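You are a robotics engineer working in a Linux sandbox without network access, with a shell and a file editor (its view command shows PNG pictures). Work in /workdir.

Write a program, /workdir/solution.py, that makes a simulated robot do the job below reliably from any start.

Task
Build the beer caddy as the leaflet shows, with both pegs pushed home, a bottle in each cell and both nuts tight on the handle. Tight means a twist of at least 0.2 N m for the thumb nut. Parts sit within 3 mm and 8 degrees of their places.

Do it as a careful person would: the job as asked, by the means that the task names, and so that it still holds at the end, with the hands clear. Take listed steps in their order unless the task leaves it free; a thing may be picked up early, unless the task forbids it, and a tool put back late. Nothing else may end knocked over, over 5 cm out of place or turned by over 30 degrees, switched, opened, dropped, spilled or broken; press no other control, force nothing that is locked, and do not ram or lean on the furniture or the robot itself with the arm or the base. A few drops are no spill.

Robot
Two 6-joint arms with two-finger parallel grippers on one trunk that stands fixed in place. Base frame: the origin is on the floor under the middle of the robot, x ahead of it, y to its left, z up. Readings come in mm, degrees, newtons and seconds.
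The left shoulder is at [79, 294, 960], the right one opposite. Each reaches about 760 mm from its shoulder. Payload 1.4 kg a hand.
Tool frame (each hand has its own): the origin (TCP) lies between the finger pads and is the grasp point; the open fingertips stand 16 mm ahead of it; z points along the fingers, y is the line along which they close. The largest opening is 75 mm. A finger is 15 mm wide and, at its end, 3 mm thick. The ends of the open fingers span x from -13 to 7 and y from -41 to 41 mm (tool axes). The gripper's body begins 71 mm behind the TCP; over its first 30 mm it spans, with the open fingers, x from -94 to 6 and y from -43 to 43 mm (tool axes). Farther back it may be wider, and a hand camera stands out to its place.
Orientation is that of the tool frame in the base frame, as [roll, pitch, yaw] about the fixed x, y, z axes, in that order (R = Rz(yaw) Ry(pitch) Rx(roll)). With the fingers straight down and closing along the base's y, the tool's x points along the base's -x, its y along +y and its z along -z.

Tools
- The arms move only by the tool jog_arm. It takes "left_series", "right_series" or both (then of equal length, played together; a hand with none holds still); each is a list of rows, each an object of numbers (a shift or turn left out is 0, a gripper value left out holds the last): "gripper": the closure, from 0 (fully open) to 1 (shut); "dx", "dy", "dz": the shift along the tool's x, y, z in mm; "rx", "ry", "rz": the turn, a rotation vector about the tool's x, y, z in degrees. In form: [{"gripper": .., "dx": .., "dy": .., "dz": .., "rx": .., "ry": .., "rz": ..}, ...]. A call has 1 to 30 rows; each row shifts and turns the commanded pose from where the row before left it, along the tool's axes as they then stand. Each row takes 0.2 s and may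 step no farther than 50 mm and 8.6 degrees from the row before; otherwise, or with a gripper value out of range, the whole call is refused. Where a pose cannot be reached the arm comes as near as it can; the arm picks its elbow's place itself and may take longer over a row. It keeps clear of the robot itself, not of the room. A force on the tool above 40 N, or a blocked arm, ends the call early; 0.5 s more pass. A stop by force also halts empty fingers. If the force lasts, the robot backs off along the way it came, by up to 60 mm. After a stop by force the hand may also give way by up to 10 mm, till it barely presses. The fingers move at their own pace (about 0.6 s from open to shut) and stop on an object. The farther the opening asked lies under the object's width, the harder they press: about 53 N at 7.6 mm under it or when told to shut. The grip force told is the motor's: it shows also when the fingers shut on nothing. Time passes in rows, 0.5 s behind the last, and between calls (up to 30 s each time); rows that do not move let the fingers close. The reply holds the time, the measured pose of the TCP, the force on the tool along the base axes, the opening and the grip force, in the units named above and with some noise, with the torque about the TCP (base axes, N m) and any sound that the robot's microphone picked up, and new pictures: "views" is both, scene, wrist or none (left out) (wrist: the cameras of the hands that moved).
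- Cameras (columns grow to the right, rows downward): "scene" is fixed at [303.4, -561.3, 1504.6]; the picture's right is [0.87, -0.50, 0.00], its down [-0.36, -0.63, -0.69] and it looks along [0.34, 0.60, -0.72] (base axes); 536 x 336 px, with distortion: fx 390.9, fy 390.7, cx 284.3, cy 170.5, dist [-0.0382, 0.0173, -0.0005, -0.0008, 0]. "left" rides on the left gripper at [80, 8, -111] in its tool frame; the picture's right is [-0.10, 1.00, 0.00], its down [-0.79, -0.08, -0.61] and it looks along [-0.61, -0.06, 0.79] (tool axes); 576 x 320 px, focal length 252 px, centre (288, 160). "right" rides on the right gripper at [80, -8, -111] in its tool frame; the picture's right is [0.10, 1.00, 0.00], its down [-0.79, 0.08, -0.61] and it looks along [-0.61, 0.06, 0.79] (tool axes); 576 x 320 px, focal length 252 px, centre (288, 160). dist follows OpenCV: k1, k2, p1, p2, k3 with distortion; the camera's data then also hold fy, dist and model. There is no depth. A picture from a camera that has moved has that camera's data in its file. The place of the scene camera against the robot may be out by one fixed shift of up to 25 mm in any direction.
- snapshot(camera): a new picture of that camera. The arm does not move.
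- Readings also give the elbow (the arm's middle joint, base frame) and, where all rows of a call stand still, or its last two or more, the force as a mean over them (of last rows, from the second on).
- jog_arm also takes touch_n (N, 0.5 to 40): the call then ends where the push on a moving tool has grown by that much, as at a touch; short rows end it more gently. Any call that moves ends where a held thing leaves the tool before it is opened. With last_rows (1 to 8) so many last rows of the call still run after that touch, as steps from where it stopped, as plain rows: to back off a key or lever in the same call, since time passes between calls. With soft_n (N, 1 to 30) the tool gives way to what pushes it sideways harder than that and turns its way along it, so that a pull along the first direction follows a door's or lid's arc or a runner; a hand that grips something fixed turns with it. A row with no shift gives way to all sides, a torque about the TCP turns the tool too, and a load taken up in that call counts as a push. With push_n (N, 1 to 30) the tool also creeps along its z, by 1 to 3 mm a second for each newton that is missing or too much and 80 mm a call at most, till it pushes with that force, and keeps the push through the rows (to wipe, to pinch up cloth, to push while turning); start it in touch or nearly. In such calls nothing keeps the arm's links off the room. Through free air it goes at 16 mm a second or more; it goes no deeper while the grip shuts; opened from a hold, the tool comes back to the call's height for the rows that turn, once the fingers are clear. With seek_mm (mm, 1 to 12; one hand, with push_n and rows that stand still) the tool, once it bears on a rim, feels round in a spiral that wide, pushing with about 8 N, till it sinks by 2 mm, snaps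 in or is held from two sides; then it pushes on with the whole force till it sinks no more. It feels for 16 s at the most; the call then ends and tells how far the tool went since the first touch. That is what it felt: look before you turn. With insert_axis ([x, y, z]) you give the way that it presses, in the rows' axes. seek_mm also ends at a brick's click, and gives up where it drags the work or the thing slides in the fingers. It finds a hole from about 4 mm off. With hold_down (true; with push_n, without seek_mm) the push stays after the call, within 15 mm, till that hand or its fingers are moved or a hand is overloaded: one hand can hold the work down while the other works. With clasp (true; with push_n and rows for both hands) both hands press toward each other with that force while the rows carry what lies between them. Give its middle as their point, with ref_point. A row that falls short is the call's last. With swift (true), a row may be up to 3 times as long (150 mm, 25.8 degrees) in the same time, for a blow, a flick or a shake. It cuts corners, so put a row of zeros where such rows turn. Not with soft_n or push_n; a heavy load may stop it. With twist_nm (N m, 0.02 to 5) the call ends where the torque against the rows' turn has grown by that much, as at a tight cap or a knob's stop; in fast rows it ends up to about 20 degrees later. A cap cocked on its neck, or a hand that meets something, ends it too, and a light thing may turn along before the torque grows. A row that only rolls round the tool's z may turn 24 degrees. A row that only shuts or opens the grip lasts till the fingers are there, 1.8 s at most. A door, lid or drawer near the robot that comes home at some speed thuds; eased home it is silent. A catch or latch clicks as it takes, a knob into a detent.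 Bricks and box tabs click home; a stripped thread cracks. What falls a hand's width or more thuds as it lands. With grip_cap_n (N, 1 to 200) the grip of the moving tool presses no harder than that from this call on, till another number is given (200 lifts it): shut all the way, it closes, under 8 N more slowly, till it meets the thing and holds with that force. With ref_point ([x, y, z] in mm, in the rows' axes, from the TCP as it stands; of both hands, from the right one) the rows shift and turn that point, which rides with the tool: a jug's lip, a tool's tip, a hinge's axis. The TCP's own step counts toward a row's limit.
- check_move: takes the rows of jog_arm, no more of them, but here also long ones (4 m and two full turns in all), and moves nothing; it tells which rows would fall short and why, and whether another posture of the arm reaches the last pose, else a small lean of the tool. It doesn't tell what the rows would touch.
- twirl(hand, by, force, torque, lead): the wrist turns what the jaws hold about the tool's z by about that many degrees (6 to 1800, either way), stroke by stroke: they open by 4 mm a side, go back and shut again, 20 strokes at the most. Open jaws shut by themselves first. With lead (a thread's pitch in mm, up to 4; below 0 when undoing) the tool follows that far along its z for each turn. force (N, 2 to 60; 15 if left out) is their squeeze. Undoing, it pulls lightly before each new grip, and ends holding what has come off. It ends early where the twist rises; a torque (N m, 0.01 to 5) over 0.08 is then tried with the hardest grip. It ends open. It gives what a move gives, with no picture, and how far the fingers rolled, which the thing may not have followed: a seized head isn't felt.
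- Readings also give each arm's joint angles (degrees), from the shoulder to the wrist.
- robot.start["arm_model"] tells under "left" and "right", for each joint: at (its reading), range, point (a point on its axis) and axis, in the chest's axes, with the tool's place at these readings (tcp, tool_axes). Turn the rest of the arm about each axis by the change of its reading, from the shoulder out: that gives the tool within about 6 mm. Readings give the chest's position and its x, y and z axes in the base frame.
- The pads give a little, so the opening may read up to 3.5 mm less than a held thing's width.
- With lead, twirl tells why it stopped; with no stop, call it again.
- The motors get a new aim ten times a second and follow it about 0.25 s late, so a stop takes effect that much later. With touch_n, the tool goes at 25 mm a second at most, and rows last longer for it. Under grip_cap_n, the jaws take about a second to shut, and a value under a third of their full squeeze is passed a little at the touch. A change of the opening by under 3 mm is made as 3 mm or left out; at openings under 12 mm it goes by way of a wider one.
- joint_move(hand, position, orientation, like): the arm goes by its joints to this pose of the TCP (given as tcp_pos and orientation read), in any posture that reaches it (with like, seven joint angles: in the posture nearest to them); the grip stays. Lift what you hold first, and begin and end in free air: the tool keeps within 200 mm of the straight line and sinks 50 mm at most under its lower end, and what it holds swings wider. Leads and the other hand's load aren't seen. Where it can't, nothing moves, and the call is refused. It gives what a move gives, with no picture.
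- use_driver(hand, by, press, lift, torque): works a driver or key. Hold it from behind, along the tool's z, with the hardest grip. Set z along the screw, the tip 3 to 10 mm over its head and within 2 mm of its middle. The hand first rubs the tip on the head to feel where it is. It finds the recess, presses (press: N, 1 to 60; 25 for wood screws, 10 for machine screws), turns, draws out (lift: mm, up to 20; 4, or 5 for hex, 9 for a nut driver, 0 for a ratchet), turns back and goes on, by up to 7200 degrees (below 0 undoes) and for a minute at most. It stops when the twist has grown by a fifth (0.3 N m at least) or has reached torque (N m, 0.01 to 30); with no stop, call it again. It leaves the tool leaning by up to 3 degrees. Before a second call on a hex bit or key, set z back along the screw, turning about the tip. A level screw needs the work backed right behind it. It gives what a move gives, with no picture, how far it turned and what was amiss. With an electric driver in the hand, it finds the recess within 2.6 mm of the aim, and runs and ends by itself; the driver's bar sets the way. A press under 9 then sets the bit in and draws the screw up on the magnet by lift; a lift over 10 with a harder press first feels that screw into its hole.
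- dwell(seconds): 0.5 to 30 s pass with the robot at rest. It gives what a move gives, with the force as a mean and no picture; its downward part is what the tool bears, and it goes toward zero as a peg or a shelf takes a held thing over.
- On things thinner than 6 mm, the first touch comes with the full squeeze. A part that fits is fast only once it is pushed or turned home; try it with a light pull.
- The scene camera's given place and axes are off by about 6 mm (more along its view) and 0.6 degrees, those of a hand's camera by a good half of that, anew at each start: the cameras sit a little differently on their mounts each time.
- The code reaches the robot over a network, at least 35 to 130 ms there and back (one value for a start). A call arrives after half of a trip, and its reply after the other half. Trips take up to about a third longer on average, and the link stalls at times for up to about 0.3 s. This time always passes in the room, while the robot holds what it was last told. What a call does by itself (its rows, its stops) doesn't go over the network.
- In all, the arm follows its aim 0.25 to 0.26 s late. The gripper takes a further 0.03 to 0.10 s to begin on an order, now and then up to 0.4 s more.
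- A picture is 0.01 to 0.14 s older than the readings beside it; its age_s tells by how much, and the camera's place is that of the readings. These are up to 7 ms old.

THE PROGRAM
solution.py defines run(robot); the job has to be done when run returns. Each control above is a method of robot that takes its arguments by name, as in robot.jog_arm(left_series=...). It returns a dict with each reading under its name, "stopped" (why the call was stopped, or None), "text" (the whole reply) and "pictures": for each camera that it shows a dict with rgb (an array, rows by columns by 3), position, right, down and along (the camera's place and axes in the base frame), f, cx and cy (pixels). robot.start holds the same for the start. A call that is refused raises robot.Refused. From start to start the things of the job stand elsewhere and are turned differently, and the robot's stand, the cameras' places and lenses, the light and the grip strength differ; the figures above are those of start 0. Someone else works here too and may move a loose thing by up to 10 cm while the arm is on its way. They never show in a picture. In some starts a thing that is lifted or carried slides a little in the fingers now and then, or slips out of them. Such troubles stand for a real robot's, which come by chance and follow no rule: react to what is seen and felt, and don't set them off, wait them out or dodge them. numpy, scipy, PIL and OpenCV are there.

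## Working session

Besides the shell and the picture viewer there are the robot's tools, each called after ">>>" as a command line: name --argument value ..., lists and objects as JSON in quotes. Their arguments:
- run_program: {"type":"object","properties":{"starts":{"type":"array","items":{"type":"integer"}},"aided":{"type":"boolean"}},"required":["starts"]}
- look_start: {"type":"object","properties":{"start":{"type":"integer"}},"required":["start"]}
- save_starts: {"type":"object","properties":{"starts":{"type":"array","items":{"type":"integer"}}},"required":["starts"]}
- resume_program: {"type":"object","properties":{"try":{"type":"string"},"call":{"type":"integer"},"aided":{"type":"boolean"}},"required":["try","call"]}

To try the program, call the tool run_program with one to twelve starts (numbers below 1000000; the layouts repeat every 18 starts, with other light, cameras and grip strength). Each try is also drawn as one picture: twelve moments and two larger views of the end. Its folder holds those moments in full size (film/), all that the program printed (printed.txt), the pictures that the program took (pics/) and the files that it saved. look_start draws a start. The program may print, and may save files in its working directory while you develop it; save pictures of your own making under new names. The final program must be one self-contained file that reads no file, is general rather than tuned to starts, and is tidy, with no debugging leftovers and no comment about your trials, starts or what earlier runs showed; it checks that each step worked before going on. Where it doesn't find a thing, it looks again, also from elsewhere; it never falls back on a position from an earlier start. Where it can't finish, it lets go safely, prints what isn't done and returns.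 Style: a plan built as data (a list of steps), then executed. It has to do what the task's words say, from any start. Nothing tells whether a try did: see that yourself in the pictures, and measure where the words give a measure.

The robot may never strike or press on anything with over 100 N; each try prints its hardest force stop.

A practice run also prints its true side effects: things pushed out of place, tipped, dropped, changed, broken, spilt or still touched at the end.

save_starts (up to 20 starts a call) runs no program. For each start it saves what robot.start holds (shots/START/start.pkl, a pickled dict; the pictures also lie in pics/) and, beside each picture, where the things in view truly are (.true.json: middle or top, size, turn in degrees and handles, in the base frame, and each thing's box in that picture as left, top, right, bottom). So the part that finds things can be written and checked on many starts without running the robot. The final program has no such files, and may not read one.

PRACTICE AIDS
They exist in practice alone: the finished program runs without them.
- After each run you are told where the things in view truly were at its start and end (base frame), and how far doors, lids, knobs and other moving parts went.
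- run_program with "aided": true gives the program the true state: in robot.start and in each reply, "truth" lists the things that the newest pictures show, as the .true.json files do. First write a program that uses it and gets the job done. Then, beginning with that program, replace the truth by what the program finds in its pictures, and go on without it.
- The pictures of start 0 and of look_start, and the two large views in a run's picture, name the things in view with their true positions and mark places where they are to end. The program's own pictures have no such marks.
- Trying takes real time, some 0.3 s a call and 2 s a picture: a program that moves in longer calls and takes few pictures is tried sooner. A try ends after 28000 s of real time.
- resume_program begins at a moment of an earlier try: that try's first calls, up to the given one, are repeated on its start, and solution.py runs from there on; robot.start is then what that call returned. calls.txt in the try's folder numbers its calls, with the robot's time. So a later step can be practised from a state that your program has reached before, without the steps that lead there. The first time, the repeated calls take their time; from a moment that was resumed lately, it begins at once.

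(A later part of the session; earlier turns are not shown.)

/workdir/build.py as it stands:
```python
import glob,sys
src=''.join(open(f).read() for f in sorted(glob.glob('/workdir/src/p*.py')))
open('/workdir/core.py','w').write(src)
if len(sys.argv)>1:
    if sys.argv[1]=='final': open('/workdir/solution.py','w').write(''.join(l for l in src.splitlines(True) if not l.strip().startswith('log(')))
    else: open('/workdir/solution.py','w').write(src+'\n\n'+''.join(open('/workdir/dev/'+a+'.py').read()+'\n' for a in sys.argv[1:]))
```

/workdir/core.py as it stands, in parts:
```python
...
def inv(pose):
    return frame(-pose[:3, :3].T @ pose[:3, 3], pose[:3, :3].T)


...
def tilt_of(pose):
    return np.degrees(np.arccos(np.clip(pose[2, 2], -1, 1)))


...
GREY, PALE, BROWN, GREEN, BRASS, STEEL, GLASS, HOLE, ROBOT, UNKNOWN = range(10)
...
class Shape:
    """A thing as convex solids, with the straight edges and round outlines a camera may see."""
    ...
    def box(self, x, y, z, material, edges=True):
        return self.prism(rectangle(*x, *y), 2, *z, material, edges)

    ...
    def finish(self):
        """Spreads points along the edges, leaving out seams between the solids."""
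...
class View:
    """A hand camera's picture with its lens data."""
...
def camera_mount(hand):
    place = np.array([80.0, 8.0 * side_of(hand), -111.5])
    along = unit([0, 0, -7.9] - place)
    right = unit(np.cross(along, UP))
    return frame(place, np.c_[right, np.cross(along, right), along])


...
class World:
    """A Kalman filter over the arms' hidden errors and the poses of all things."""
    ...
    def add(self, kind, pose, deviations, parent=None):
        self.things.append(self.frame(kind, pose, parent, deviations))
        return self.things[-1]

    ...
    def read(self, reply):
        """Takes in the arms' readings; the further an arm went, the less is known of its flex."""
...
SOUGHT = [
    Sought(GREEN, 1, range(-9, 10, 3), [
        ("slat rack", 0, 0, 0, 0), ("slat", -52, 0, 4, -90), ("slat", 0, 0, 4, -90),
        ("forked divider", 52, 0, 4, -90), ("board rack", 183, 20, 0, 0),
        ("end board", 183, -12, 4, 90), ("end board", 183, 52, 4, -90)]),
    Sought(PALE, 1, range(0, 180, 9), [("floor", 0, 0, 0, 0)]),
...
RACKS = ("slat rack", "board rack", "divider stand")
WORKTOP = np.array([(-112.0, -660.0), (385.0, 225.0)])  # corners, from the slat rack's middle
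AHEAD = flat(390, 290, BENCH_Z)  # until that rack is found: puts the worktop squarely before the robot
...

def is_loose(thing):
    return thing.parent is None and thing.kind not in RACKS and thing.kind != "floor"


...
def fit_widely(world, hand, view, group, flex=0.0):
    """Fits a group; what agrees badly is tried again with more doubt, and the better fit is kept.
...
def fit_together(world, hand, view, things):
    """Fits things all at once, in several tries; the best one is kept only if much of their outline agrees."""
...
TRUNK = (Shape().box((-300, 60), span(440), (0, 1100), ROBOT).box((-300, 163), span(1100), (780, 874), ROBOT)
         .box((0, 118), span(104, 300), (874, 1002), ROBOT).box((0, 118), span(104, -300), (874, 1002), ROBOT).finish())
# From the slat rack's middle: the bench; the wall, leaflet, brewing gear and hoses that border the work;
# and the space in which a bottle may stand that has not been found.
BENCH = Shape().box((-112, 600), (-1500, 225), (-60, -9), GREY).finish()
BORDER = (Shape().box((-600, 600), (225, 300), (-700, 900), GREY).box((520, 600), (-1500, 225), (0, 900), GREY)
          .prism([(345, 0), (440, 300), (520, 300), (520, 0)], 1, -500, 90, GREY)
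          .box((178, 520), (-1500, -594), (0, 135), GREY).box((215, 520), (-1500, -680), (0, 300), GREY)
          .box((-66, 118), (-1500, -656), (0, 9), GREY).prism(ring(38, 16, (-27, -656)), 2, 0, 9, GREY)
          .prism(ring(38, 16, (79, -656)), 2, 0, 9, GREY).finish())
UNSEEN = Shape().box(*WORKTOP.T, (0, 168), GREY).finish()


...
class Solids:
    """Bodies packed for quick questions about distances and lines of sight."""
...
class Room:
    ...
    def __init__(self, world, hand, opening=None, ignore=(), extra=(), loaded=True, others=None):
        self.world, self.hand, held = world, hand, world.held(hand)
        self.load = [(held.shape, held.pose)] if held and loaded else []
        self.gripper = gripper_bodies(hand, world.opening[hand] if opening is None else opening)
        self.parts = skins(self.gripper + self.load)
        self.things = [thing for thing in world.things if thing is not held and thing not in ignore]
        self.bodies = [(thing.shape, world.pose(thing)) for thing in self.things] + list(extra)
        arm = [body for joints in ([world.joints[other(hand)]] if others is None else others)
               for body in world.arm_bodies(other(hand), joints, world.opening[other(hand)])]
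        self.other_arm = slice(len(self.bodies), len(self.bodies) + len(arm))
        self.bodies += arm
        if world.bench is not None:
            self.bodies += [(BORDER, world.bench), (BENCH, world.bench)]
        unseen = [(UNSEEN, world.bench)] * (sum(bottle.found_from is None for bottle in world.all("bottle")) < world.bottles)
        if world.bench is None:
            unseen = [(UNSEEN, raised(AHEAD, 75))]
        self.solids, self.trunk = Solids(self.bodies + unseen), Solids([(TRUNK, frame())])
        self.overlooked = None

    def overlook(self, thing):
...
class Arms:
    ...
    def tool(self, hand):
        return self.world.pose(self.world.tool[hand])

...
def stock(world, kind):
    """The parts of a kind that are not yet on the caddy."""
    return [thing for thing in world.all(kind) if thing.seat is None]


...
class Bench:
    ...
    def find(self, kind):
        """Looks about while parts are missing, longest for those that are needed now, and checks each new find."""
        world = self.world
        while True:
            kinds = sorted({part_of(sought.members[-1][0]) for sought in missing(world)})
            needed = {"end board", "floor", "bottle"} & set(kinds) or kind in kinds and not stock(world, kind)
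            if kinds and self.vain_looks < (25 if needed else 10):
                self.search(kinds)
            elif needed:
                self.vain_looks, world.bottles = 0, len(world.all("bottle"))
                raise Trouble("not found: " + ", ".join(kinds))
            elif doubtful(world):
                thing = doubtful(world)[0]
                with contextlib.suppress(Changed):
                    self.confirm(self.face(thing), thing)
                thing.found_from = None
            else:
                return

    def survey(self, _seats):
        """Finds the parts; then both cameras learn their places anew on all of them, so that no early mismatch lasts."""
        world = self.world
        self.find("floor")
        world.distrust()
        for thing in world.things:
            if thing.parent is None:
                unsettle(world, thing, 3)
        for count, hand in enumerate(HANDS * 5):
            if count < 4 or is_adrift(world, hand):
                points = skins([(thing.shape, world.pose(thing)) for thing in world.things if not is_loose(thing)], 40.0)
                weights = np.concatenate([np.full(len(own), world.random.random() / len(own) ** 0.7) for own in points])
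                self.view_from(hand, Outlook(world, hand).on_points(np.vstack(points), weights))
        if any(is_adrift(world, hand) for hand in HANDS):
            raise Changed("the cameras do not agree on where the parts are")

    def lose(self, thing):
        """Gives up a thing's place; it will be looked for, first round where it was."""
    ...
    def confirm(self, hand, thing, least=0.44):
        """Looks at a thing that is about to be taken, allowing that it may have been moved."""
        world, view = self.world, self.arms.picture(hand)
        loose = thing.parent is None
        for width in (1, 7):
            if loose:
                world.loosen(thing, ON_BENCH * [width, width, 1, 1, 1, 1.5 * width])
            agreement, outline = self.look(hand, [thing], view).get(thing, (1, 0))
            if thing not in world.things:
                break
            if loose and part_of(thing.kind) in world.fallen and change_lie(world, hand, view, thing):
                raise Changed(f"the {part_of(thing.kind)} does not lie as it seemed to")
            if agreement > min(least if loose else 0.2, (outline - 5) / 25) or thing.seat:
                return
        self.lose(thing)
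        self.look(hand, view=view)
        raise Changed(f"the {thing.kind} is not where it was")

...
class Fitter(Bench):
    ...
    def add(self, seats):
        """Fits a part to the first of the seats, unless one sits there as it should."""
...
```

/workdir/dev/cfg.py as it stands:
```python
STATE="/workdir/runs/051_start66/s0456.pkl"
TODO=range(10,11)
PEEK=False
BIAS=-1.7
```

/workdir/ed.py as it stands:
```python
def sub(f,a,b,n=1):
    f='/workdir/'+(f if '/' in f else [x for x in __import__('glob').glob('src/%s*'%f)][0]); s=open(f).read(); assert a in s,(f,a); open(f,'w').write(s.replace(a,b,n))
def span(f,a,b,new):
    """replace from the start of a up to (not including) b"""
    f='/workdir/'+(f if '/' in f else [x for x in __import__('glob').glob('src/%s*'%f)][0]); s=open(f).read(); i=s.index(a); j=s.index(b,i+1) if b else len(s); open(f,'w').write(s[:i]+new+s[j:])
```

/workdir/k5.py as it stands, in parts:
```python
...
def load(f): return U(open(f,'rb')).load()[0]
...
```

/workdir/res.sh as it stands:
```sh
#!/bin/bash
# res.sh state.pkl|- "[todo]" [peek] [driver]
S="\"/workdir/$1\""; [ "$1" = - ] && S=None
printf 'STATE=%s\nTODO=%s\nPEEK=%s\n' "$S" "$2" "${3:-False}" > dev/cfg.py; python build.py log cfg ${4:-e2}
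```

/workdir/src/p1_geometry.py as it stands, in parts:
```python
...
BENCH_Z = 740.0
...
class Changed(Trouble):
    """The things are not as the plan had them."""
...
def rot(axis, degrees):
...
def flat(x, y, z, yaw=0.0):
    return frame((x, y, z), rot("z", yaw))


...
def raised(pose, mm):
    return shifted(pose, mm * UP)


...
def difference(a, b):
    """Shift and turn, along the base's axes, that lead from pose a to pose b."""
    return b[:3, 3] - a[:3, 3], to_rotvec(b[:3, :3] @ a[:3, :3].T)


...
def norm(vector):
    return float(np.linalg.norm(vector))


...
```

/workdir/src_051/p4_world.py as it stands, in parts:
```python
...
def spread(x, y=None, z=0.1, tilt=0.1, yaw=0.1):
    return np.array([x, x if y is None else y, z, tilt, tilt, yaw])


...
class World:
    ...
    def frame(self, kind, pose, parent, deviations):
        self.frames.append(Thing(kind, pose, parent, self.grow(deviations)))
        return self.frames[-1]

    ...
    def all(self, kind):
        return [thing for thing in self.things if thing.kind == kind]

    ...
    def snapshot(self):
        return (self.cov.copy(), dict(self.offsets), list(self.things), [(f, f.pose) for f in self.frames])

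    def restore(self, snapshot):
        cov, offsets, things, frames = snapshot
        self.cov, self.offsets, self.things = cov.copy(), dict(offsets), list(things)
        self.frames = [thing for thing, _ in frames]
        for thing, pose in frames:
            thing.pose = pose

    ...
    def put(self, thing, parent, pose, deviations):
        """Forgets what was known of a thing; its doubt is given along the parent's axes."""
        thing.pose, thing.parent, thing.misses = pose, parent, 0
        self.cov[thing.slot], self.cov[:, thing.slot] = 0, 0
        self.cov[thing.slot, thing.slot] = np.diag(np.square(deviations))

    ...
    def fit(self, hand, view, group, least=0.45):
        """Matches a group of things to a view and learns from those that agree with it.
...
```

```bash
cd /workdir && python - <<'EOF'
import json,glob,cv2,numpy as np
for r,n in (('72',22),('79',10)):
    for f in sorted(glob.glob(f'runs/054_start{r}/pics/*.json'))[:n]:
        d=json.load(open(f)); print(r,f.split('/')[-1],np.round(d['position']),np.round(d['along'],2))
def key(f): return int(f.split('/')[-1].split('_')[0])
a=sorted(glob.glob('runs/054_start72/pics/*right.png'),key=key)[:6]
b=sorted(glob.glob('runs/054_start79/pics/*t.png'),key=key)
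c=[f for f in b if 'left' in f]
print([key(f) for f in b[-40:]])
fs=a+c[:3]+b[-34:-10:4]
ims=[]
for f in fs:
    im=cv2.resize(cv2.imread(f),(480,267)); cv2.putText(im,f[9:16]+f.split('/')[-1],(4,18),0,0.6,(0,255,255),2); ims.append(im)
cv2.imwrite('v/a.png',np.vstack([np.hstack(ims[i:i+3]) for i in range(0,15,3)]))
EOF
sed -n '/^def try_guess/,/^def missing/p' src/p5_finding.py; sed -n '/def put/,/def fit/p' src/p4_world.py; sed -n '/^def spread/,/^def /p' src/p*.py | head -12; sed -n '/def travel/,/def withdraw/p' src/p7_motion.py
```

```text
72 000_left.json [ 248.  223. 1077.] [ 0.58 -0.07 -0.81]
72 000_right.json [ 189.  -60. 1073.] [ 0.62  0.06 -0.78]
72 000_scene.json [ 350. -423. 1634.] [ 0.28  0.46 -0.84]
72 003_left.json [ 384.  320. 1025.] [ 0.88 -0.29 -0.37]
72 006_left.json [ 529.  311. 1099.] [-0.14 -0.08 -0.99]
72 009_left.json [363. 448. 870.] [ 0.89 -0.42 -0.15]
72 011_right.json [ 262. -350.  882.] [ 0.73  0.53 -0.43]
72 014_left.json [ 430.  274. 1045.] [ 0.03  0.36 -0.93]
72 017_left.json [262.  95. 951.] [ 0.63  0.33 -0.7 ]
72 019_left.json [491. 248. 960.] [ 0.48 -0.46 -0.75]
72 022_left.json [ 445.  435. 1035.] [ 0.07 -0.15 -0.99]
72 024_right.json [ 229. -147.  837.] [ 0.79 -0.58 -0.19]
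72 027_left.json [ 413.  399. 1071.] [ 0.41 -0.18 -0.9 ]
72 030_left.json [ 388.  210. 1015.] [ 0.44 -0.25 -0.86]
72 032_left.json [ 506.  383. 1108.] [ 0.04 -0.4  -0.92]
72 035_right.json [274.  21. 846.] [ 0.74  0.67 -0.02]
72 038_left.json [372. 392. 948.] [ 0.56 -0.65 -0.51]
72 040_right.json [352. -14. 893.] [ 0.37  0.92 -0.12]
72 043_right.json [ 173. -370. 1136.] [ 0.7   0.43 -0.57]
72 045_left.json [442. 142. 913.] [-0.18 -0.63 -0.75]
72 048_left.json [442. 136. 887.] [-0.18 -0.63 -0.75]
72 053_left.json [440. 137. 900.] [-0.18 -0.64 -0.75]
79 000_left.json [ 240.  338. 1123.] [ 0.61 -0.06 -0.79]
79 000_right.json [ 193.  -10. 1098.] [ 0.62  0.07 -0.78]
79 000_scene.json [-138. -825. 2143.] [ 0.34  0.54 -0.77]
79 004_right.json [ 399. -230. 1173.] [ 0.46  0.21 -0.86]
79 009_left.json [ 252.  575. 1135.] [ 0.74 -0.58 -0.33]
79 010_right.json [ 399. -229. 1173.] [ 0.46  0.2  -0.87]
79 013_left.json [ 107.  458. 1048.] [ 0.9   0.05 -0.43]
79 014_right.json [ 399. -229. 1173.] [ 0.46  0.2  -0.87]
79 016_left.json [ 144.  294. 1036.] [ 0.72  0.29 -0.63]
79 019_right.json [ 271.   96. 1033.] [ 0.48  0.79 -0.37]
[392, 395, 397, 399, 408, 412, 413, 415, 417, 428, 432, 433, 434, 435, 436, 437, 438, 439, 440, 441, 442, 443, 444, 445, 446, 447, 448, 449, 450, 451, 452, 453, 454, 455, 456, 457, 459, 460, 461, 464]
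def try_guess(world, hand, view, sought, pose, colour_score):
    """Keeps a guess if the picture shows the edges of such a thing there."""
    before, least = world.snapshot(), max(0.76 - 0.25 * colour_score, 0.67 * is_adrift(world, hand))
    (kind, *place), *others = sought.members
    group = [world.add(kind, pose @ flat(*place), EXACT)]
    camera, errors = world.locate(world.camera[hand])
    ray = pose[:3, 3] - camera[:3, 3]
    errors = carried(errors, ray)
    errors[:3] -= np.outer(ray / ray[2], errors[2])
    errors[3:5] = 0
    world.tie(group[0], errors)
    world.loosen(group[0], ON_BENCH * [6, 6, 1, 1, 1, 0 if len(sought.yaws) == 1 else 7])
    for kind, *place in others:
        doubt = spread(3, z=0.04, tilt=0.03, yaw=0.5) if kind in RACKS else spread(1, tilt=0.4, yaw=0.4)
        group.append(world.add(kind, flat(*place), doubt, group[0]))
    scores = np.array([(0, 0), *world.fit(hand, view, group).values()])
    there = world.pose(group[0])[:3, 3]
    crowded = any(norm(thing.pose[:3, 3] - there)
                  < 20 + 2.5 * (thing.kind == group[0].kind) * doubt_between(world, group[0], thing, there)
                  for thing in world.things if thing.parent is None and thing not in group)
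    agreement, outline = scores.T
    if crowded or outline.sum() < 5 or (agreement[outline > 25] < 0.4).any() or np.average(agreement, weights=outline) < least:
        world.restore(before)
        return False
    if group[0].kind == "slat rack":
        world.bench = world.pose(group[0])
    elif group[0].kind != "floor":
        group[0].found_from = camera[:3, 3]
    return True


def missing(world):
    def put(self, thing, parent, pose, deviations):
        """Forgets what was known of a thing; its doubt is given along the parent's axes."""
        thing.pose, thing.parent, thing.misses = pose, parent, 0
        self.cov[thing.slot], self.cov[:, thing.slot] = 0, 0
        self.cov[thing.slot, thing.slot] = np.diag(np.square(deviations))

    def read(self, reply):
        """Takes in the arms' readings; the further an arm went, the less is known of its flex."""
        for hand in HANDS:
            turn = Rotation.from_euler("xyz", reply[hand + "_orientation"], degrees=True).as_matrix()
            joints = joints_for(hand, frame(reply[hand + "_tcp_pos"], turn))
            kept = np.exp(-norm(joints - self.joints.get(hand, joints)) / 90)
            self.joints[hand], self.opening[hand] = joints, reply[hand + "_gripper_width"]
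            flex = self.flex[hand]
            flex.pose = between(frame(), flex.pose, kept)
            self.cov[flex.slot] *= kept
            self.cov[:, flex.slot] *= kept
            self.cov[flex.slot, flex.slot] += np.diag((1 - kept ** 2) * FLEX ** 2)
            for finger, way in zip(self.fingers[hand], (1, -1)):
                self.put(finger, self.tool[hand], frame((0, way * self.opening[hand] / 2, 0)), spread(0.15, 0.3, 0.15))

    def tool_for(self, hand, joints):
        """Where the tool truly is when the joints read so."""
        return tool_at(hand, joints + self.offsets[hand]) @ self.flex[hand].pose @ self.tool[hand].pose

    def joints_to(self, hand, tool):
        return joints_for(hand, tool @ inv(self.flex[hand].pose @ self.tool[hand].pose)) - self.offsets[hand]

    def arm_bodies(self, hand, joints, opening):
        """An arm as (shape, pose) bodies: two fingers, the hand, its camera and the links."""
        tool = self.tool_for(hand, joints)
        bodies = [(shape, tool @ pose) for shape, pose in gripper_bodies(hand, opening)]
        _, places, axes = chain(hand, joints + self.offsets[hand])
        return bodies + [(SHAPES[kind], link_frame(start, end, axes[1]))
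                         for start, end, kind in zip(places[1:4], places[2:5], ("link", "link", "wrist"))]

    def bodies(self, viewer):
        """All that a hand's camera may see, as things and as (shape, pose) bodies."""
        things = self.things + self.fingers["left"] + self.fingers["right"]
        bodies = [(thing.shape, self.pose(thing)) for thing in things]
        bodies.append((SHAPES[viewer + " hand"], self.pose(self.tool[viewer])))
        hand = other(viewer)
        return things, bodies + self.arm_bodies(hand, self.joints[hand], self.opening[hand])[2:]

    def fit(self, hand, view, group, least=0.45):
def spread(x, y=None, z=0.1, tilt=0.1, yaw=0.1):
    return np.array([x, x if y is None else y, z, tilt, tilt, yaw])


def carried(jacobian, lever):
    def travel(self, hand, joints, opening=None):
        """Goes to these joint angles by a free way."""
        widest = max(self.world.opening[hand], opening or 0)
        corners = Room(self.world, hand, widest).way(self.world.joints[hand], joints)
        speed, way = 0.6 if self.world.held(hand) else 0.9, []
        for start, end in zip(corners, corners[1:]):
            poses = [tool_at(hand, angles) for angles in np.linspace(start, end, 9)]
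            steps = [difference(a, b) for a, b in zip(poses, poses[1:])]
            rows = 8 * max(max(norm(shift) / 49, norm(turn) / 8.4) for shift, turn in steps) / speed
            way += list(start + np.outer(eased(int(1.4 * rows) + 2), end - start))
        self.follow(hand, way, opening)
        if self.world.held(hand):
            self.come_to_rest(hand)

    def come_to_rest(self, hand):
        """Waits until an arm has stopped creeping, so that its pictures and its readings tell of the same pose."""
        for _ in range(4):
            before, self.reply = self.world.joints[hand], self.robot.dwell(seconds=0.5)
            self.world.read(self.reply)
            if norm(self.world.joints[hand] - before) < 0.35:
                return

    def withdraw(self, hand):
```

View /workdir/v/a.png

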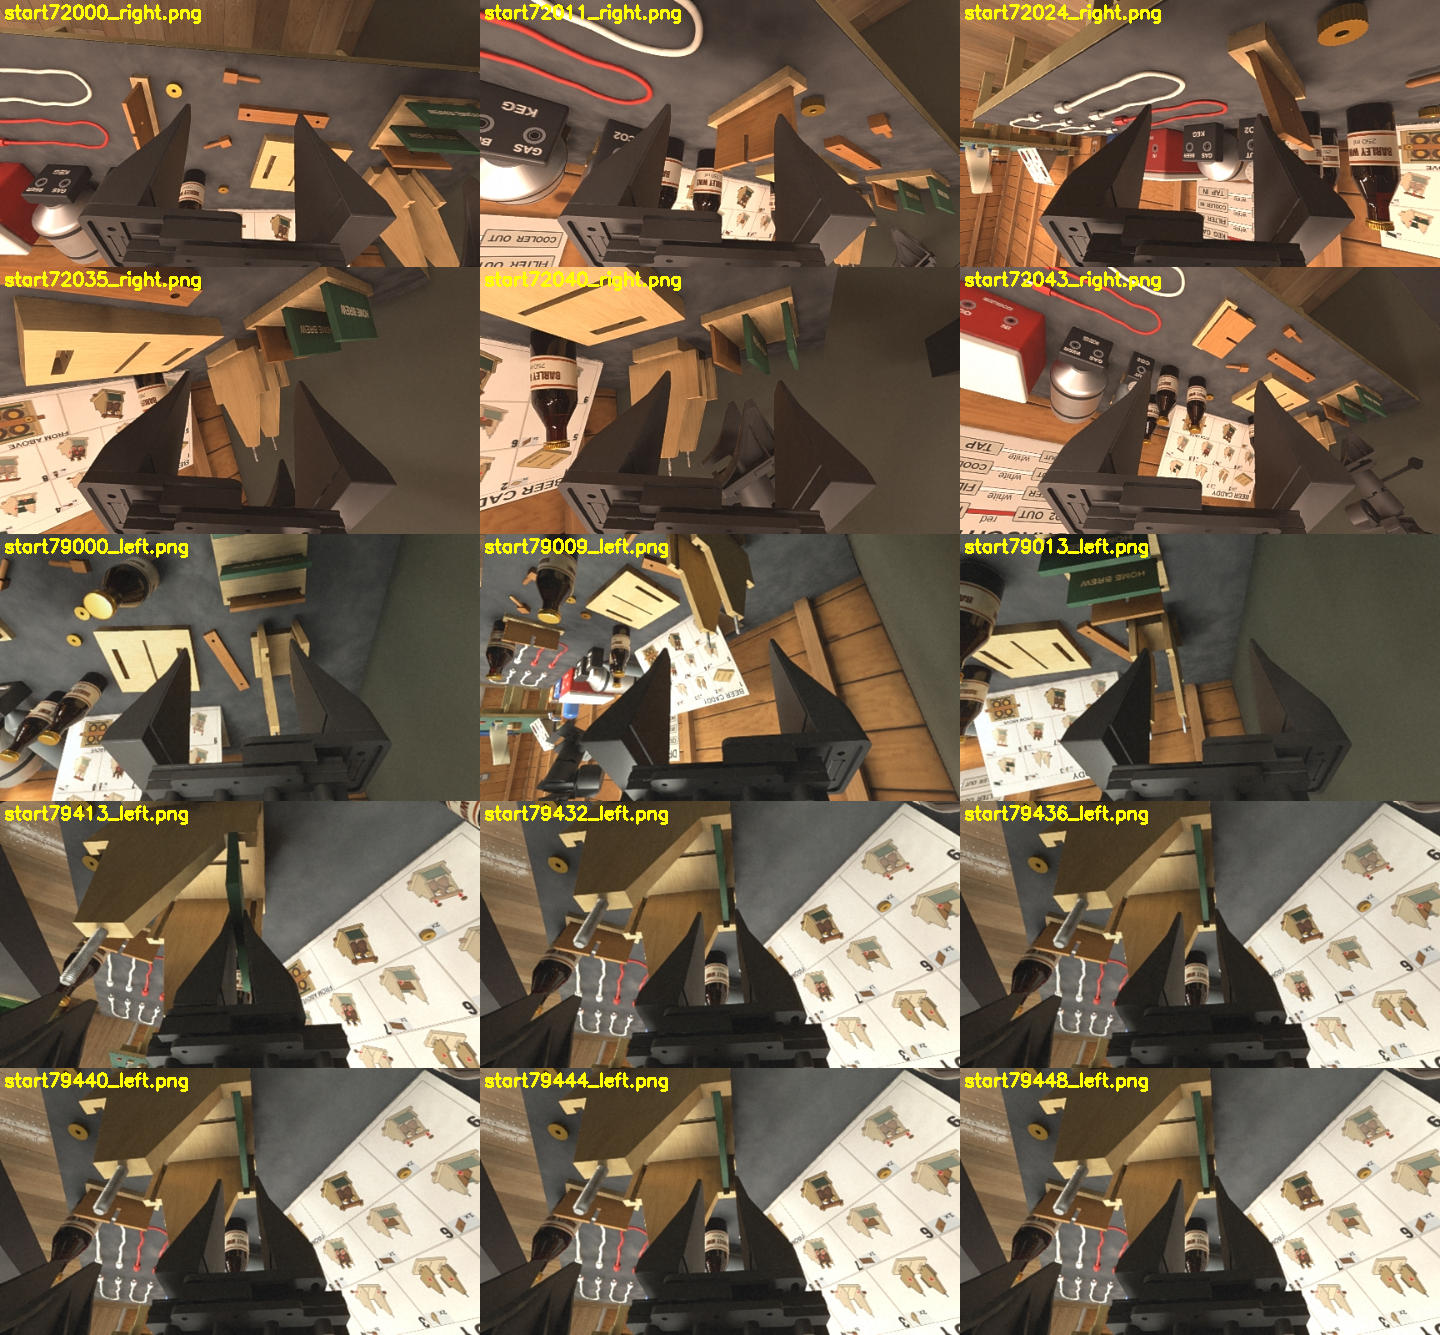

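```bash
cd /workdir && python - <<'EOF'
import json,glob,cv2,numpy as np,pickle
def key(f): return int(f.split('/')[-1].split('_')[0])
b=sorted(glob.glob('runs/054_start79/pics/*left.png'),key=key)
fs=[f for f in b if 360<key(f)<410][-15:]
print([key(f) for f in fs])
ims=[]
for f in fs:
    im=cv2.resize(cv2.imread(f),(480,267)); cv2.putText(im,f.split('/')[-1],(4,18),0,0.6,(0,255,255),2); ims.append(im)
while len(ims)%3: ims.append(ims[0]*0)
cv2.imwrite('v/a.png',np.vstack([np.hstack(ims[i:i+3]) for i in range(0,len(ims),3)]))
out=[]
for d in sorted(glob.glob('shots/*/start.pkl')):
    s=pickle.load(open(d,'rb')); out.append((round(s['left_tcp_pos'][0]),round(s['left_tcp_pos'][1]),round(s['left_tcp_pos'][2]),round(s['left_elbow'][1])))
print(len(out),np.min(out,0),np.max(out,0))
EOF
sed -n '/    def way(self/,/^class /p' src/p6_planning.py; grep -n "bottles" src/*.py; grep -n "def is_adrift" -A5 src/*.py; grep -n "def snapshot" -A22 src/p4_world.py; grep -n "def loosen" -A14 src/p4_world.py; grep -n "def stock" -A8 src/*.py
```

```text
[361, 369, 372, 373, 376, 377, 380, 382, 388, 392]
78 [253  93 962 237] [ 361  357 1032  311]
    def way(self, start, goal):
        """Joint angles that lead from start to goal by straight stretches, as clear of everything as can be."""
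        if joint_room(goal) < -1.5:
            raise NoWay(f"the {self.hand} arm does not reach so far")
        out, back = [start] + self.way_out(start, 18), [goal] + self.way_out(goal, 18)
        way = self.search(start, goal, 22.0, 0)
        for margin in (22.0, 10.0):
            middle = None if way else self.search(out[-1], back[-1], margin, 400)
            way = out[:-1] + middle + back[-2::-1] if middle else way
        if not way:
            raise NoWay(f"the {self.hand} arm has no free way")
        return way

    def search(self, start, goal, margin, turns):
        ends = [(end, self.gaps(end) - 1.5) for end in (start, goal)]

        def tilt(joints):
            return tilt_of(self.world.tool_for(self.hand, joints) @ self.load[0][1]) if self.load else 0

        def reach(a, b):
            """How far along the stretch from a to b the arm is free."""
            length, share = max(norm((b - a) * LEVERS), 1e-6), 0.0
            while share < 1:
                joints = a + share * (b - a)
                need = np.min([gaps + margin / 150 * norm((joints - end) * LEVERS) for end, gaps in ends], axis=0)
                spare = (self.gaps(joints) - np.minimum(need, margin)).min()
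                if spare < 0 or tilt(joints) > most_tilt:
                    return max(share - 20 / length, 0.0)
                share += (spare + 6) / length
            return 1.0

        most_tilt = max(tilt(start), tilt(goal)) + 25
        if reach(start, goal) == 1:
            return [start, goal]
        trees, random = ([[start]], [[goal]]), self.world.random
        for turn in range(turns):
            aim = self.detour(start, goal, turn)
            branches = []
            for tree in trees[::1 if turn % 2 else -1]:
                branch = min(tree, key=lambda way: norm((way[-1] - aim) * LEVERS))
                share = reach(branch[-1], aim)
                aim = branch[-1] + share * (aim - branch[-1])
                branches.append(branch + [aim])
                if share > 0:
                    tree.append(branches[-1])
            if share == 1:
                first, second = branches[::1 if turn % 2 else -1]
                return shortened(first + second[-2::-1], reach, random)
        return None

    def detour(self, start, goal, turn):
        """Joint angles to try a way through: mostly higher than the straight stretch, wider each turn."""
        random = self.world.random
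        tool = between(tool_at(self.hand, start), tool_at(self.hand, goal), np.clip(random.uniform(-0.3, 1.3), 0, 1))
        size = random.uniform(0.2, 1) * min(1 + turn / 60, 3)
        shift = size * (random.normal(size=3) * 45 + 70 * UP)
        tool = frame(tool[:3, 3] + shift, from_rotvec(size * random.normal(size=3) * [5, 5, 12]) @ tool[:3, :3])
        return np.clip(joints_for(self.hand, tool), JOINT_LOW + [3, 3, 26, 3, 8, 3], JOINT_HIGH - [3, 3, 3, 3, 8, 3])


def shortened(way, reach, random):
    for _ in range(4):
        corners = [way[0]]
        for here, after in zip(way[1:], way[2:]):
            corners += [here] * bool(reach(corners[-1], after) < 1)
        way = corners + way[-1:]
        if len(way) <= 3:
            break
        i = random.integers(len(way) - 3)
        middle = (way[i + 1] + way[i + 2]) / 2
        if reach(way[i], middle) == 1 and reach(middle, way[i + 3]) == 1:
            way[i + 1:i + 3] = [middle]
    return way


class Outlook:
src/p4_world.py:50:        self.bottles = 4  # how many are thought to stand about
src/p6_planning.py:95:        unseen = [(UNSEEN, world.bench)] * (sum(bottle.found_from is None for bottle in world.all("bottle")) < world.bottles)
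src/p9_bench.py:127:                self.vain_looks, world.bottles = 0, len(world.all("bottle"))
src/p5_finding.py:110:def is_adrift(world, hand):
src/p5_finding.py-111-    """Whether a camera's place over the bench is so doubtful that it might take one outline for another."""
src/p5_finding.py-112-    return not any(doubt_between(world, rack, world.camera[hand], apply(rack.pose, (100, -250, 0))) < 9
src/p5_finding.py-113-                   for rack in world.all("slat rack"))
src/p5_finding.py-114-
src/p5_finding.py-115-
82:    def snapshot(self):
83-        return (self.cov.copy(), dict(self.offsets), list(self.things), [(f, f.pose) for f in self.frames])
84-
85-    def restore(self, snapshot):
86-        cov, offsets, things, frames = snapshot
87-        self.cov, self.offsets, self.things = cov.copy(), dict(offsets), list(things)
88-        self.frames = [thing for thing, _ in frames]
89-        for thing, pose in frames:
90-            thing.pose = pose
91-
92-    def pose(self, thing):
93-        if thing is None:
94-            return frame()
95-        if thing in HANDS:
96-            return tool_at(thing, self.joints[thing] + self.offsets[thing])
97-        return self.pose(thing.parent) @ thing.pose
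98-
99-    def locate(self, thing):
100-        """A thing's pose in the base frame, and how the state's errors shift and turn it."""
101-        jacobian = np.zeros((6, len(self.cov)))
102-        if thing is None:
103-            return frame(), jacobian
104-        if thing in HANDS:
131:    def loosen(self, thing, deviations, about=None):
132-        """Adds doubt to a thing's pose, in the given frame or else along the base's axes."""
133-        origin = self.pose(thing)[:3, 3]
134-        about = frame(origin) if about is None else about
135-        root = carried(np.kron(np.eye(2), about[:3, :3]) * deviations, origin - about[:3, 3])
136-        root = np.kron(np.eye(2), self.pose(thing.parent)[:3, :3].T) @ root
137-        self.cov[thing.slot, thing.slot] += root @ root.T
138-
139-    def distrust(self):
140-        """Opens the arms' errors to be learnt anew, in case a false match has bent them."""
141-        for slot in self.offset_slot.values():
142-            self.cov[slot, slot] += 0.8 ** 2 * np.eye(6)
143-
144-    def tie(self, thing, jacobian):
145-        """Makes a thing's error follow from the state's errors as the jacobian tells."""
src/p8_handling.py:164:def stock(world, kind):
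src/p8_handling.py-165-    """The parts of a kind that are not yet on the caddy."""
src/p8_handling.py-166-    return [thing for thing in world.all(kind) if thing.seat is None]
src/p8_handling.py-167-
src/p8_handling.py-168-
src/p8_handling.py-169-def moves_to(world, seat, floor_pose, things, **room):
src/p8_handling.py-170-    """The ways to take one of these things to a seat, cheapest first; for None, only the way in counts."""
src/p8_handling.py-171-    moves = []
src/p8_handling.py-172-    if peg := lodger(world, seat):  # it has only the rest of its way to go
```

View /workdir/v/a.png

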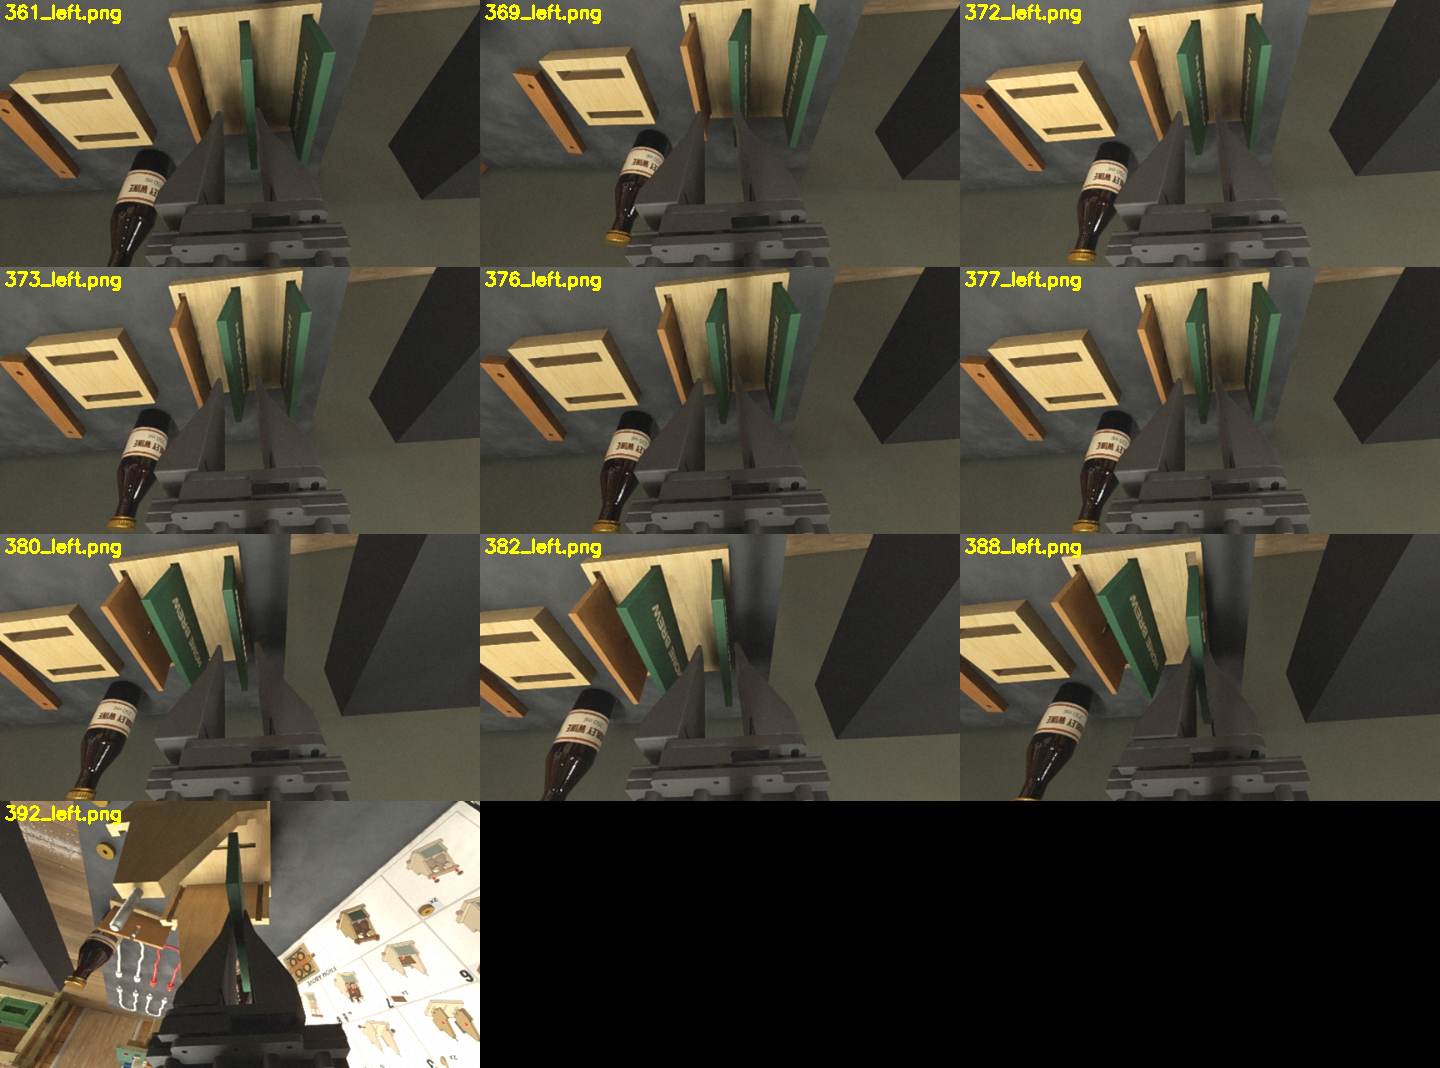

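```bash
cd /workdir && cp -r src src_054 && cat > e91.py <<'EOF'
from ed import *
sub('p4','''        self.bottles = 4  # how many are thought to stand about
''','''        self.standing = {"bottle": 4, "divider stand": 1}  # how many of each are thought to stand about
        self.surveyed = False
''')
sub('p6','''# and the space in which a bottle may stand that has not been found.''','''# and the space in which a thing may stand that has not been found.''')
sub('p6','''UNSEEN = Shape().box(*WORKTOP.T, (0, 168), GREY).finish()
''','''UNSEEN = {kind: Shape().box(*WORKTOP.T, (0, height), GREY).finish() for kind, height in (("bottle", 168), ("divider stand", 80))}
CRAMPED = flat(310, 215, BENCH_Z)  # until the rack is found: puts the border as near as it may be


def unseen_bodies(world):
    """What the arms keep out of because it is not known to be empty."""
    if world.bench is None:
        return [(UNSEEN["bottle"], raised(AHEAD, 75)), (BORDER, CRAMPED)]
    kinds = {kind for kind, count in world.standing.items()
             if sum(thing.found_from is None for thing in world.all(kind)) < count}
    return [(shape, world.bench) for kind, shape in UNSEEN.items()
            if kind in kinds or kind == "divider stand" and not world.surveyed]
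''')
span('p6','''        unseen = [(UNSEEN, world.bench)] *''','''        self.overlooked = None
''','''        self.solids, self.trunk = Solids(self.bodies + unseen_bodies(world)), Solids([(TRUNK, frame())])
''')
sub('p9','''needed = {"end board", "floor", "bottle"} & set(kinds) or kind in kinds and not stock(world, kind)''',
'''needed = {"end board", "floor", "bottle", "notched divider"} & set(kinds) or kind in kinds and not stock(world, kind)''')
sub('p9','''self.vain_looks, world.bottles = 0, len(world.all("bottle"))''','''self.vain_looks, world.standing = 0, {tall: len(world.all(tall)) for tall in world.standing}''')
sub('p9','''            raise Changed("the cameras do not agree on where the parts are")
''','''            raise Changed("the cameras do not agree on where the parts are")
        world.surveyed = True
''')
sub('p9','''            if agreement > min(least if loose else 0.2, (outline - 5) / 25) or thing.seat:
''','''            if not loose and thing.parent.kind in RACKS and agreement < 0.6 and change_lean(world, hand, view, thing, agreement):
                return
            if agreement > min(least if loose else 0.2, (outline - 5) / 25) or thing.seat:
''')
sub('p5','''def is_loose(thing):''','''def change_lean(world, hand, view, thing, agreed):
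    """Tries how a part may lean in its rack; tells whether a view bears out a lean better than it agreed before."""
    slots = [flat(*place) for sought in SOUGHT for kind, *place in sought.members if kind == thing.kind]
    slot, before = min(slots, key=lambda pose: norm((pose - thing.pose)[:3, 3])), world.snapshot()
    found = [(max(agreed + 0.1, 0.45), before)]
    for lean in (0, -4, 4, -8, 8):
        pose = slot @ frame((0, 0, 0), rot("y" if thing.kind == "end board" else "x", lean))
        world.put(thing, thing.parent, pose, spread(1.0, z=0.3, tilt=1.5, yaw=0.5))
        agreement, outline = world.fit(hand, view, [thing]).get(thing, (0, 0))
        log('   lean',lean,agreement,outline,difference(slot,thing.pose))
        found.append((agreement * (outline > 10), world.snapshot()))
        world.restore(before)
    _, best = max(found, key=lambda entry: entry[0])
    world.restore(best)
    return best is not before


def is_loose(thing):''')
EOF
python e91.py && diff -r src_054 src | head -120; sed -n 25,80p src/p4_world.py; cat m5.py; cat runs/054_start79/pics/372_left.json; grep -n "class View" -A22 src/p3_sight.py
```

```text
diff -r src_054/p4_world.py src/p4_world.py
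50c50,51
<         self.bottles = 4  # how many are thought to stand about
---
>         self.standing = {"bottle": 4, "divider stand": 1}  # how many of each are thought to stand about
>         self.surveyed = False
diff -r src_054/p5_finding.py src/p5_finding.py
192a193,209
> def change_lean(world, hand, view, thing, agreed):
>     """Tries how a part may lean in its rack; tells whether a view bears out a lean better than it agreed before."""
>     slots = [flat(*place) for sought in SOUGHT for kind, *place in sought.members if kind == thing.kind]
>     slot, before = min(slots, key=lambda pose: norm((pose - thing.pose)[:3, 3])), world.snapshot()
>     found = [(max(agreed + 0.1, 0.45), before)]
>     for lean in (0, -4, 4, -8, 8):
>         pose = slot @ frame((0, 0, 0), rot("y" if thing.kind == "end board" else "x", lean))
>         world.put(thing, thing.parent, pose, spread(1.0, z=0.3, tilt=1.5, yaw=0.5))
>         agreement, outline = world.fit(hand, view, [thing]).get(thing, (0, 0))
>         log('   lean',lean,agreement,outline,difference(slot,thing.pose))
>         found.append((agreement * (outline > 10), world.snapshot()))
>         world.restore(before)
>     _, best = max(found, key=lambda entry: entry[0])
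>     world.restore(best)
>     return best is not before
> 
> 
diff -r src_054/p6_planning.py src/p6_planning.py
10c10
< # and the space in which a bottle may stand that has not been found.
---
> # and the space in which a thing may stand that has not been found.
17c17,28
< UNSEEN = Shape().box(*WORKTOP.T, (0, 168), GREY).finish()
---
> UNSEEN = {kind: Shape().box(*WORKTOP.T, (0, height), GREY).finish() for kind, height in (("bottle", 168), ("divider stand", 80))}
> CRAMPED = flat(310, 215, BENCH_Z)  # until the rack is found: puts the border as near as it may be
> 
> 
> def unseen_bodies(world):
>     """What the arms keep out of because it is not known to be empty."""
>     if world.bench is None:
>         return [(UNSEEN["bottle"], raised(AHEAD, 75)), (BORDER, CRAMPED)]
>     kinds = {kind for kind, count in world.standing.items()
>              if sum(thing.found_from is None for thing in world.all(kind)) < count}
>     return [(shape, world.bench) for kind, shape in UNSEEN.items()
>             if kind in kinds or kind == "divider stand" and not world.surveyed]
95,98c106
<         unseen = [(UNSEEN, world.bench)] * (sum(bottle.found_from is None for bottle in world.all("bottle")) < world.bottles)
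<         if world.bench is None:
<             unseen = [(UNSEEN, raised(AHEAD, 75))]
<         self.solids, self.trunk = Solids(self.bodies + unseen), Solids([(TRUNK, frame())])
---
>         self.solids, self.trunk = Solids(self.bodies + unseen_bodies(world)), Solids([(TRUNK, frame())])
diff -r src_054/p9_bench.py src/p9_bench.py
123c123
<             needed = {"end board", "floor", "bottle"} & set(kinds) or kind in kinds and not stock(world, kind)
---
>             needed = {"end board", "floor", "bottle", "notched divider"} & set(kinds) or kind in kinds and not stock(world, kind)
127c127
<                 self.vain_looks, world.bottles = 0, len(world.all("bottle"))
---
>                 self.vain_looks, world.standing = 0, {tall: len(world.all(tall)) for tall in world.standing}
151a152
>         world.surveyed = True
172a174,175
>             if not loose and thing.parent.kind in RACKS and agreement < 0.6 and change_lean(world, hand, view, thing, agreement):
>                 return
class Thing:
    """A body or frame; its pose is kept relative to its parent (a thing, a hand's name or None)."""

    misses = 0  # views in a row that have not shown it where it should be
    found_from = None  # the camera's place when it was found, until a view from elsewhere has borne that out
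    seat = None  # its place on the caddy, once it has been put there
    berth = None  # while it is held: the parent, pose and seat of the rack or seat that it came from or goes to
    grip = None  # the tool's pose in its frame that was aimed at when it was last gripped

    def __init__(self, kind, pose, parent, slot):
        self.kind, self.pose, self.parent, self.slot = kind, pose, parent, slot

    @property
    def shape(self):
        return SHAPES[self.kind]


class World:
    """A Kalman filter over the arms' hidden errors and the poses of all things."""

    def __init__(self):
        self.cov = np.zeros((0, 0))
        self.random = np.random.default_rng(1)
        self.frames, self.things = [], []
        self.bench = None
        self.standing = {"bottle": 4, "divider stand": 1}  # how many of each are thought to stand about
        self.surveyed = False
        self.fallen = set()  # the kinds of parts that have been lost, and so may lie any way up
        self.margin = 4.0  # mm that a hand at work keeps from other things
        self.joints, self.opening, self.offsets, self.offset_slot = {}, {}, {}, {}
        self.flex, self.tool, self.camera, self.fingers = {}, {}, {}, {}
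        for hand in HANDS:
            self.offsets[hand], self.offset_slot[hand] = np.zeros(6), self.grow([1.2, 1.5, 1.5, 2, 2, 2])
            self.flex[hand] = self.frame("flex", frame(), hand, FLEX)
            self.tool[hand] = self.frame("tool", frame(), self.flex[hand], spread(2.5, z=2.5, tilt=1.5, yaw=1.5))
            self.camera[hand] = self.frame("camera", camera_mount(hand), self.tool[hand],
                                           spread(2.8, z=3.2, tilt=0.35, yaw=0.35))
            self.fingers[hand] = [self.frame(kind, frame(), self.tool[hand], EXACT) for kind in ("finger +", "finger -")]

    def grow(self, deviations):
        self.cov = np.pad(self.cov, (0, 6))
        self.cov[-6:, -6:] = np.diag(np.square(deviations))
        return slice(len(self.cov) - 6, len(self.cov))

    def frame(self, kind, pose, parent, deviations):
        self.frames.append(Thing(kind, pose, parent, self.grow(deviations)))
        return self.frames[-1]

    def add(self, kind, pose, deviations, parent=None):
        self.things.append(self.frame(kind, pose, parent, deviations))
        return self.things[-1]

    def all(self, kind):
        return [thing for thing in self.things if thing.kind == kind]

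    def held(self, hand):
from m4 import *
import io,contextlib
for s in eval(sys.argv[1]):
    b=make(s,Builder); t=time.time(); out=io.StringIO()
    with contextlib.redirect_stdout(out):
        for i,st in list(enumerate(PLAN[:int(sys.argv[2])]))[1:]:
            if not b.carry_out(st._replace(title=str(i)),seats_from(i)): print('GAVE UP',i); dump((b.world,{},b.reserved),f'mk/{s}.pkl'); break
    print(s,'%.0fs cpu, %.0fs sim'%(time.time()-t,b.rows*.2),' '.join(b.ev).replace('bottle','b').replace('handle','h'),'|',out.getvalue().replace('\n','; '),flush=True)
{"position": [310.4, 236.0, 960.9], "right": [-0.9973, 0.0718, 0.0156], "down": [0.0593, 0.6619, 0.7472], "along": [0.0434, 0.7461, -0.6643], "f": 252.2, "cx": 288.0, "cy": 160.0, "age_s": 0.038}5:class View:
6-    """A hand camera's picture with its lens data."""
7-
8-    def __init__(self, picture):
9-        self.rgb = np.asarray(picture["rgb"])
10-        self.light = cv2.GaussianBlur((self.rgb.astype(np.float32) / 255) ** 2.2, (0, 0), 0.5)
11-        self.f = float(picture["f"])
12-        self.centre = np.array([picture["cx"] - 0.5, picture["cy"] - 0.5])
13-        self.size = np.array(self.rgb.shape[1::-1])
14-
15-    def project(self, points):
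16-        return self.centre + self.f * points[..., :2] / np.maximum(points[..., 2:], 1.0)
17-
18-    def rays(self, pixels):
19-        plane = (np.asarray(pixels, float) - self.centre) / self.f
20-        return np.concatenate([plane, np.ones(plane.shape[:-1] + (1,))], axis=-1)
21-
22-    def holds(self, pixels, border=3):
23-        return ((pixels >= border) & (pixels <= self.size - 1 - border)).all(-1)
24-
25-
26-Hits = namedtuple("Hits", "depth owner material normal offset")
27-
```

```bash
cd /workdir && ./res.sh - "range(0,1)" && cat > u40.py <<'EOF'
import pickle,json,cv2,numpy as np,core
from core import *
core.log=lambda *a: print(*[np.round(x,2) if not isinstance(x,str) else x for x in a])
s=pickle.load(open(sorted(__import__('glob').glob('shots/*/start.pkl'))[0],'rb'))
def load(n):
    d=json.load(open(f'runs/054_start79/pics/{n}_left.json')); d['rgb']=cv2.imread(f'runs/054_start79/pics/{n}_left.png')[...,::-1].copy()
    cam=frame(d['position'],Rotation.from_matrix(np.array([d['right'],d['down'],d['along']]).T).as_matrix()); tool=cam@inv(camera_mount('left'))
    r=dict(s); r['left_tcp_pos']=tool[:3,3]; r['left_orientation']=Rotation.from_matrix(tool[:3,:3]).as_euler('xyz',degrees=True); r['left_gripper_width']=22.0
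    r['right_tcp_pos']=[270,-300,1000]
    return r,View(d)
w=World(); r,v=load(361); w.read(r)
(kind,*place),*others=SOUGHT[0].members
g=[w.add(kind,flat(312,370,BENCH_Z),spread(0.5))]
for kind,*place in others[:4]: g.append(w.add(kind,flat(*place),spread(3,z=0.04,tilt=0.03,yaw=0.5) if kind in RACKS else spread(1,tilt=0.4,yaw=0.4),g[0]))
for k in range(3):
    sc=fit_together(w,'left',v,g); print([(t.kind,np.round(x,2)) for t,x in sc.items()])
    if sc: break
slat=g[2]
for n in (361,369,372,376):
    r,v=load(n); w.read(r); w.fit('left',v,w.fingers['left'],0.6); fit_widely(w,'left',v,[t for t in g if t is not slat],0.17)
    a,o=fit_widely(w,'left',v,[slat]).get(slat,(1,0)); print(n,'agree',a,o)
    snap=w.snapshot(); print(change_lean(w,'left',v,slat,a),np.round(slat.pose[:3,3],1),tilt_of(slat.pose)); w.restore(snap)
EOF
OMP_NUM_THREADS=1 timeout 60 python u40.py
```

```text
[('slat rack', array([ 0.9 , 37.85])), ('slat', array([ 0.76, 58.82])), ('slat', array([ 0.77, 57.88])), ('forked divider', array([ 0.94, 40.64])), ('board rack', array([ 0.69, 81.1 ]))]
361 agree 0.7859892427602193 55.22391637175495
   lean 0 0.78 55.07 [[-0.67 -0.36 -0.06]
 [-0.35  0.83  0.1 ]]
   lean -4 0.79 55.18 [[-0.79 -0.36 -0.06]
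 [-0.35  0.94  0.12]]
   lean 4 0.79 55.28 [[-0.47 -0.51 -0.07]
 [-0.39  0.66  0.07]]
   lean -8 0.1 56.67 [[ 0.  0.  0.]
 [-0.  8. -0.]]
   lean 8 0.11 36.81 [[ 0.  0.  0.]
 [ 0. -8. -0.]]
False [-0.4 -0.5  4. ] 0.7464497005714945
369 agree 0.5594272067451845 25.631449572316903
   lean 0 0.44 39.94 [[0. 0. 0.]
 [0. 0. 0.]]
   lean -4 0.61 26.61 [[-1.09  0.18 -0.02]
 [-0.11  1.4  -0.01]]
   lean 4 0.28 38.98 [[ 0.  0.  0.]
 [ 0. -4. -0.]]
   lean -8 0.07 45.2 [[ 0.  0.  0.]
 [-0.  8. -0.]]
   lean 8 0.3 38.55 [[ 0.  0.  0.]
 [ 0. -8. -0.]]
False [-0.4 -0.5  4. ] 0.7504131925710513
372 agree 0.5174666950487992 54.76487730609333
   lean 0 0.54 54.52 [[-0.74 -1.76 -0.31]
 [-0.73  0.97 -0.03]]
   lean -4 0.54 55.9 [[-2.85  0.6  -0.02]
 [ 0.52  2.71  0.01]]
   lean 4 0.54 54.49 [[ 0.7  -2.09 -0.29]
 [-0.06 -0.26  0.12]]
   lean -8 0.12 49.88 [[ 0.  0.  0.]
 [-0.  8. -0.]]
   lean 8 0.17 73.3 [[ 0.  0.  0.]
 [ 0. -8. -0.]]
False [-0.5 -0.4  4. ] 0.7674016647804281
376 agree 0.1369954797638796 54.48119014915492
   lean 0 0.28 54.24 [[0. 0. 0.]
 [0. 0. 0.]]
   lean -4 0.68 56.79 [[-0.97  0.44 -0.07]
 [-0.24 10.39 -0.1 ]]
   lean 4 0.14 40.06 [[ 0.  0.  0.]
 [ 0. -4. -0.]]
   lean -8 0.68 56.68 [[-1.09  0.39 -0.06]
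 [-0.3  10.52 -0.09]]
   lean 8 0.1 38.44 [[ 0.  0.  0.]
 [ 0. -8. -0.]]
True [-1.1  0.4  3.9] 10.523080625712659
```

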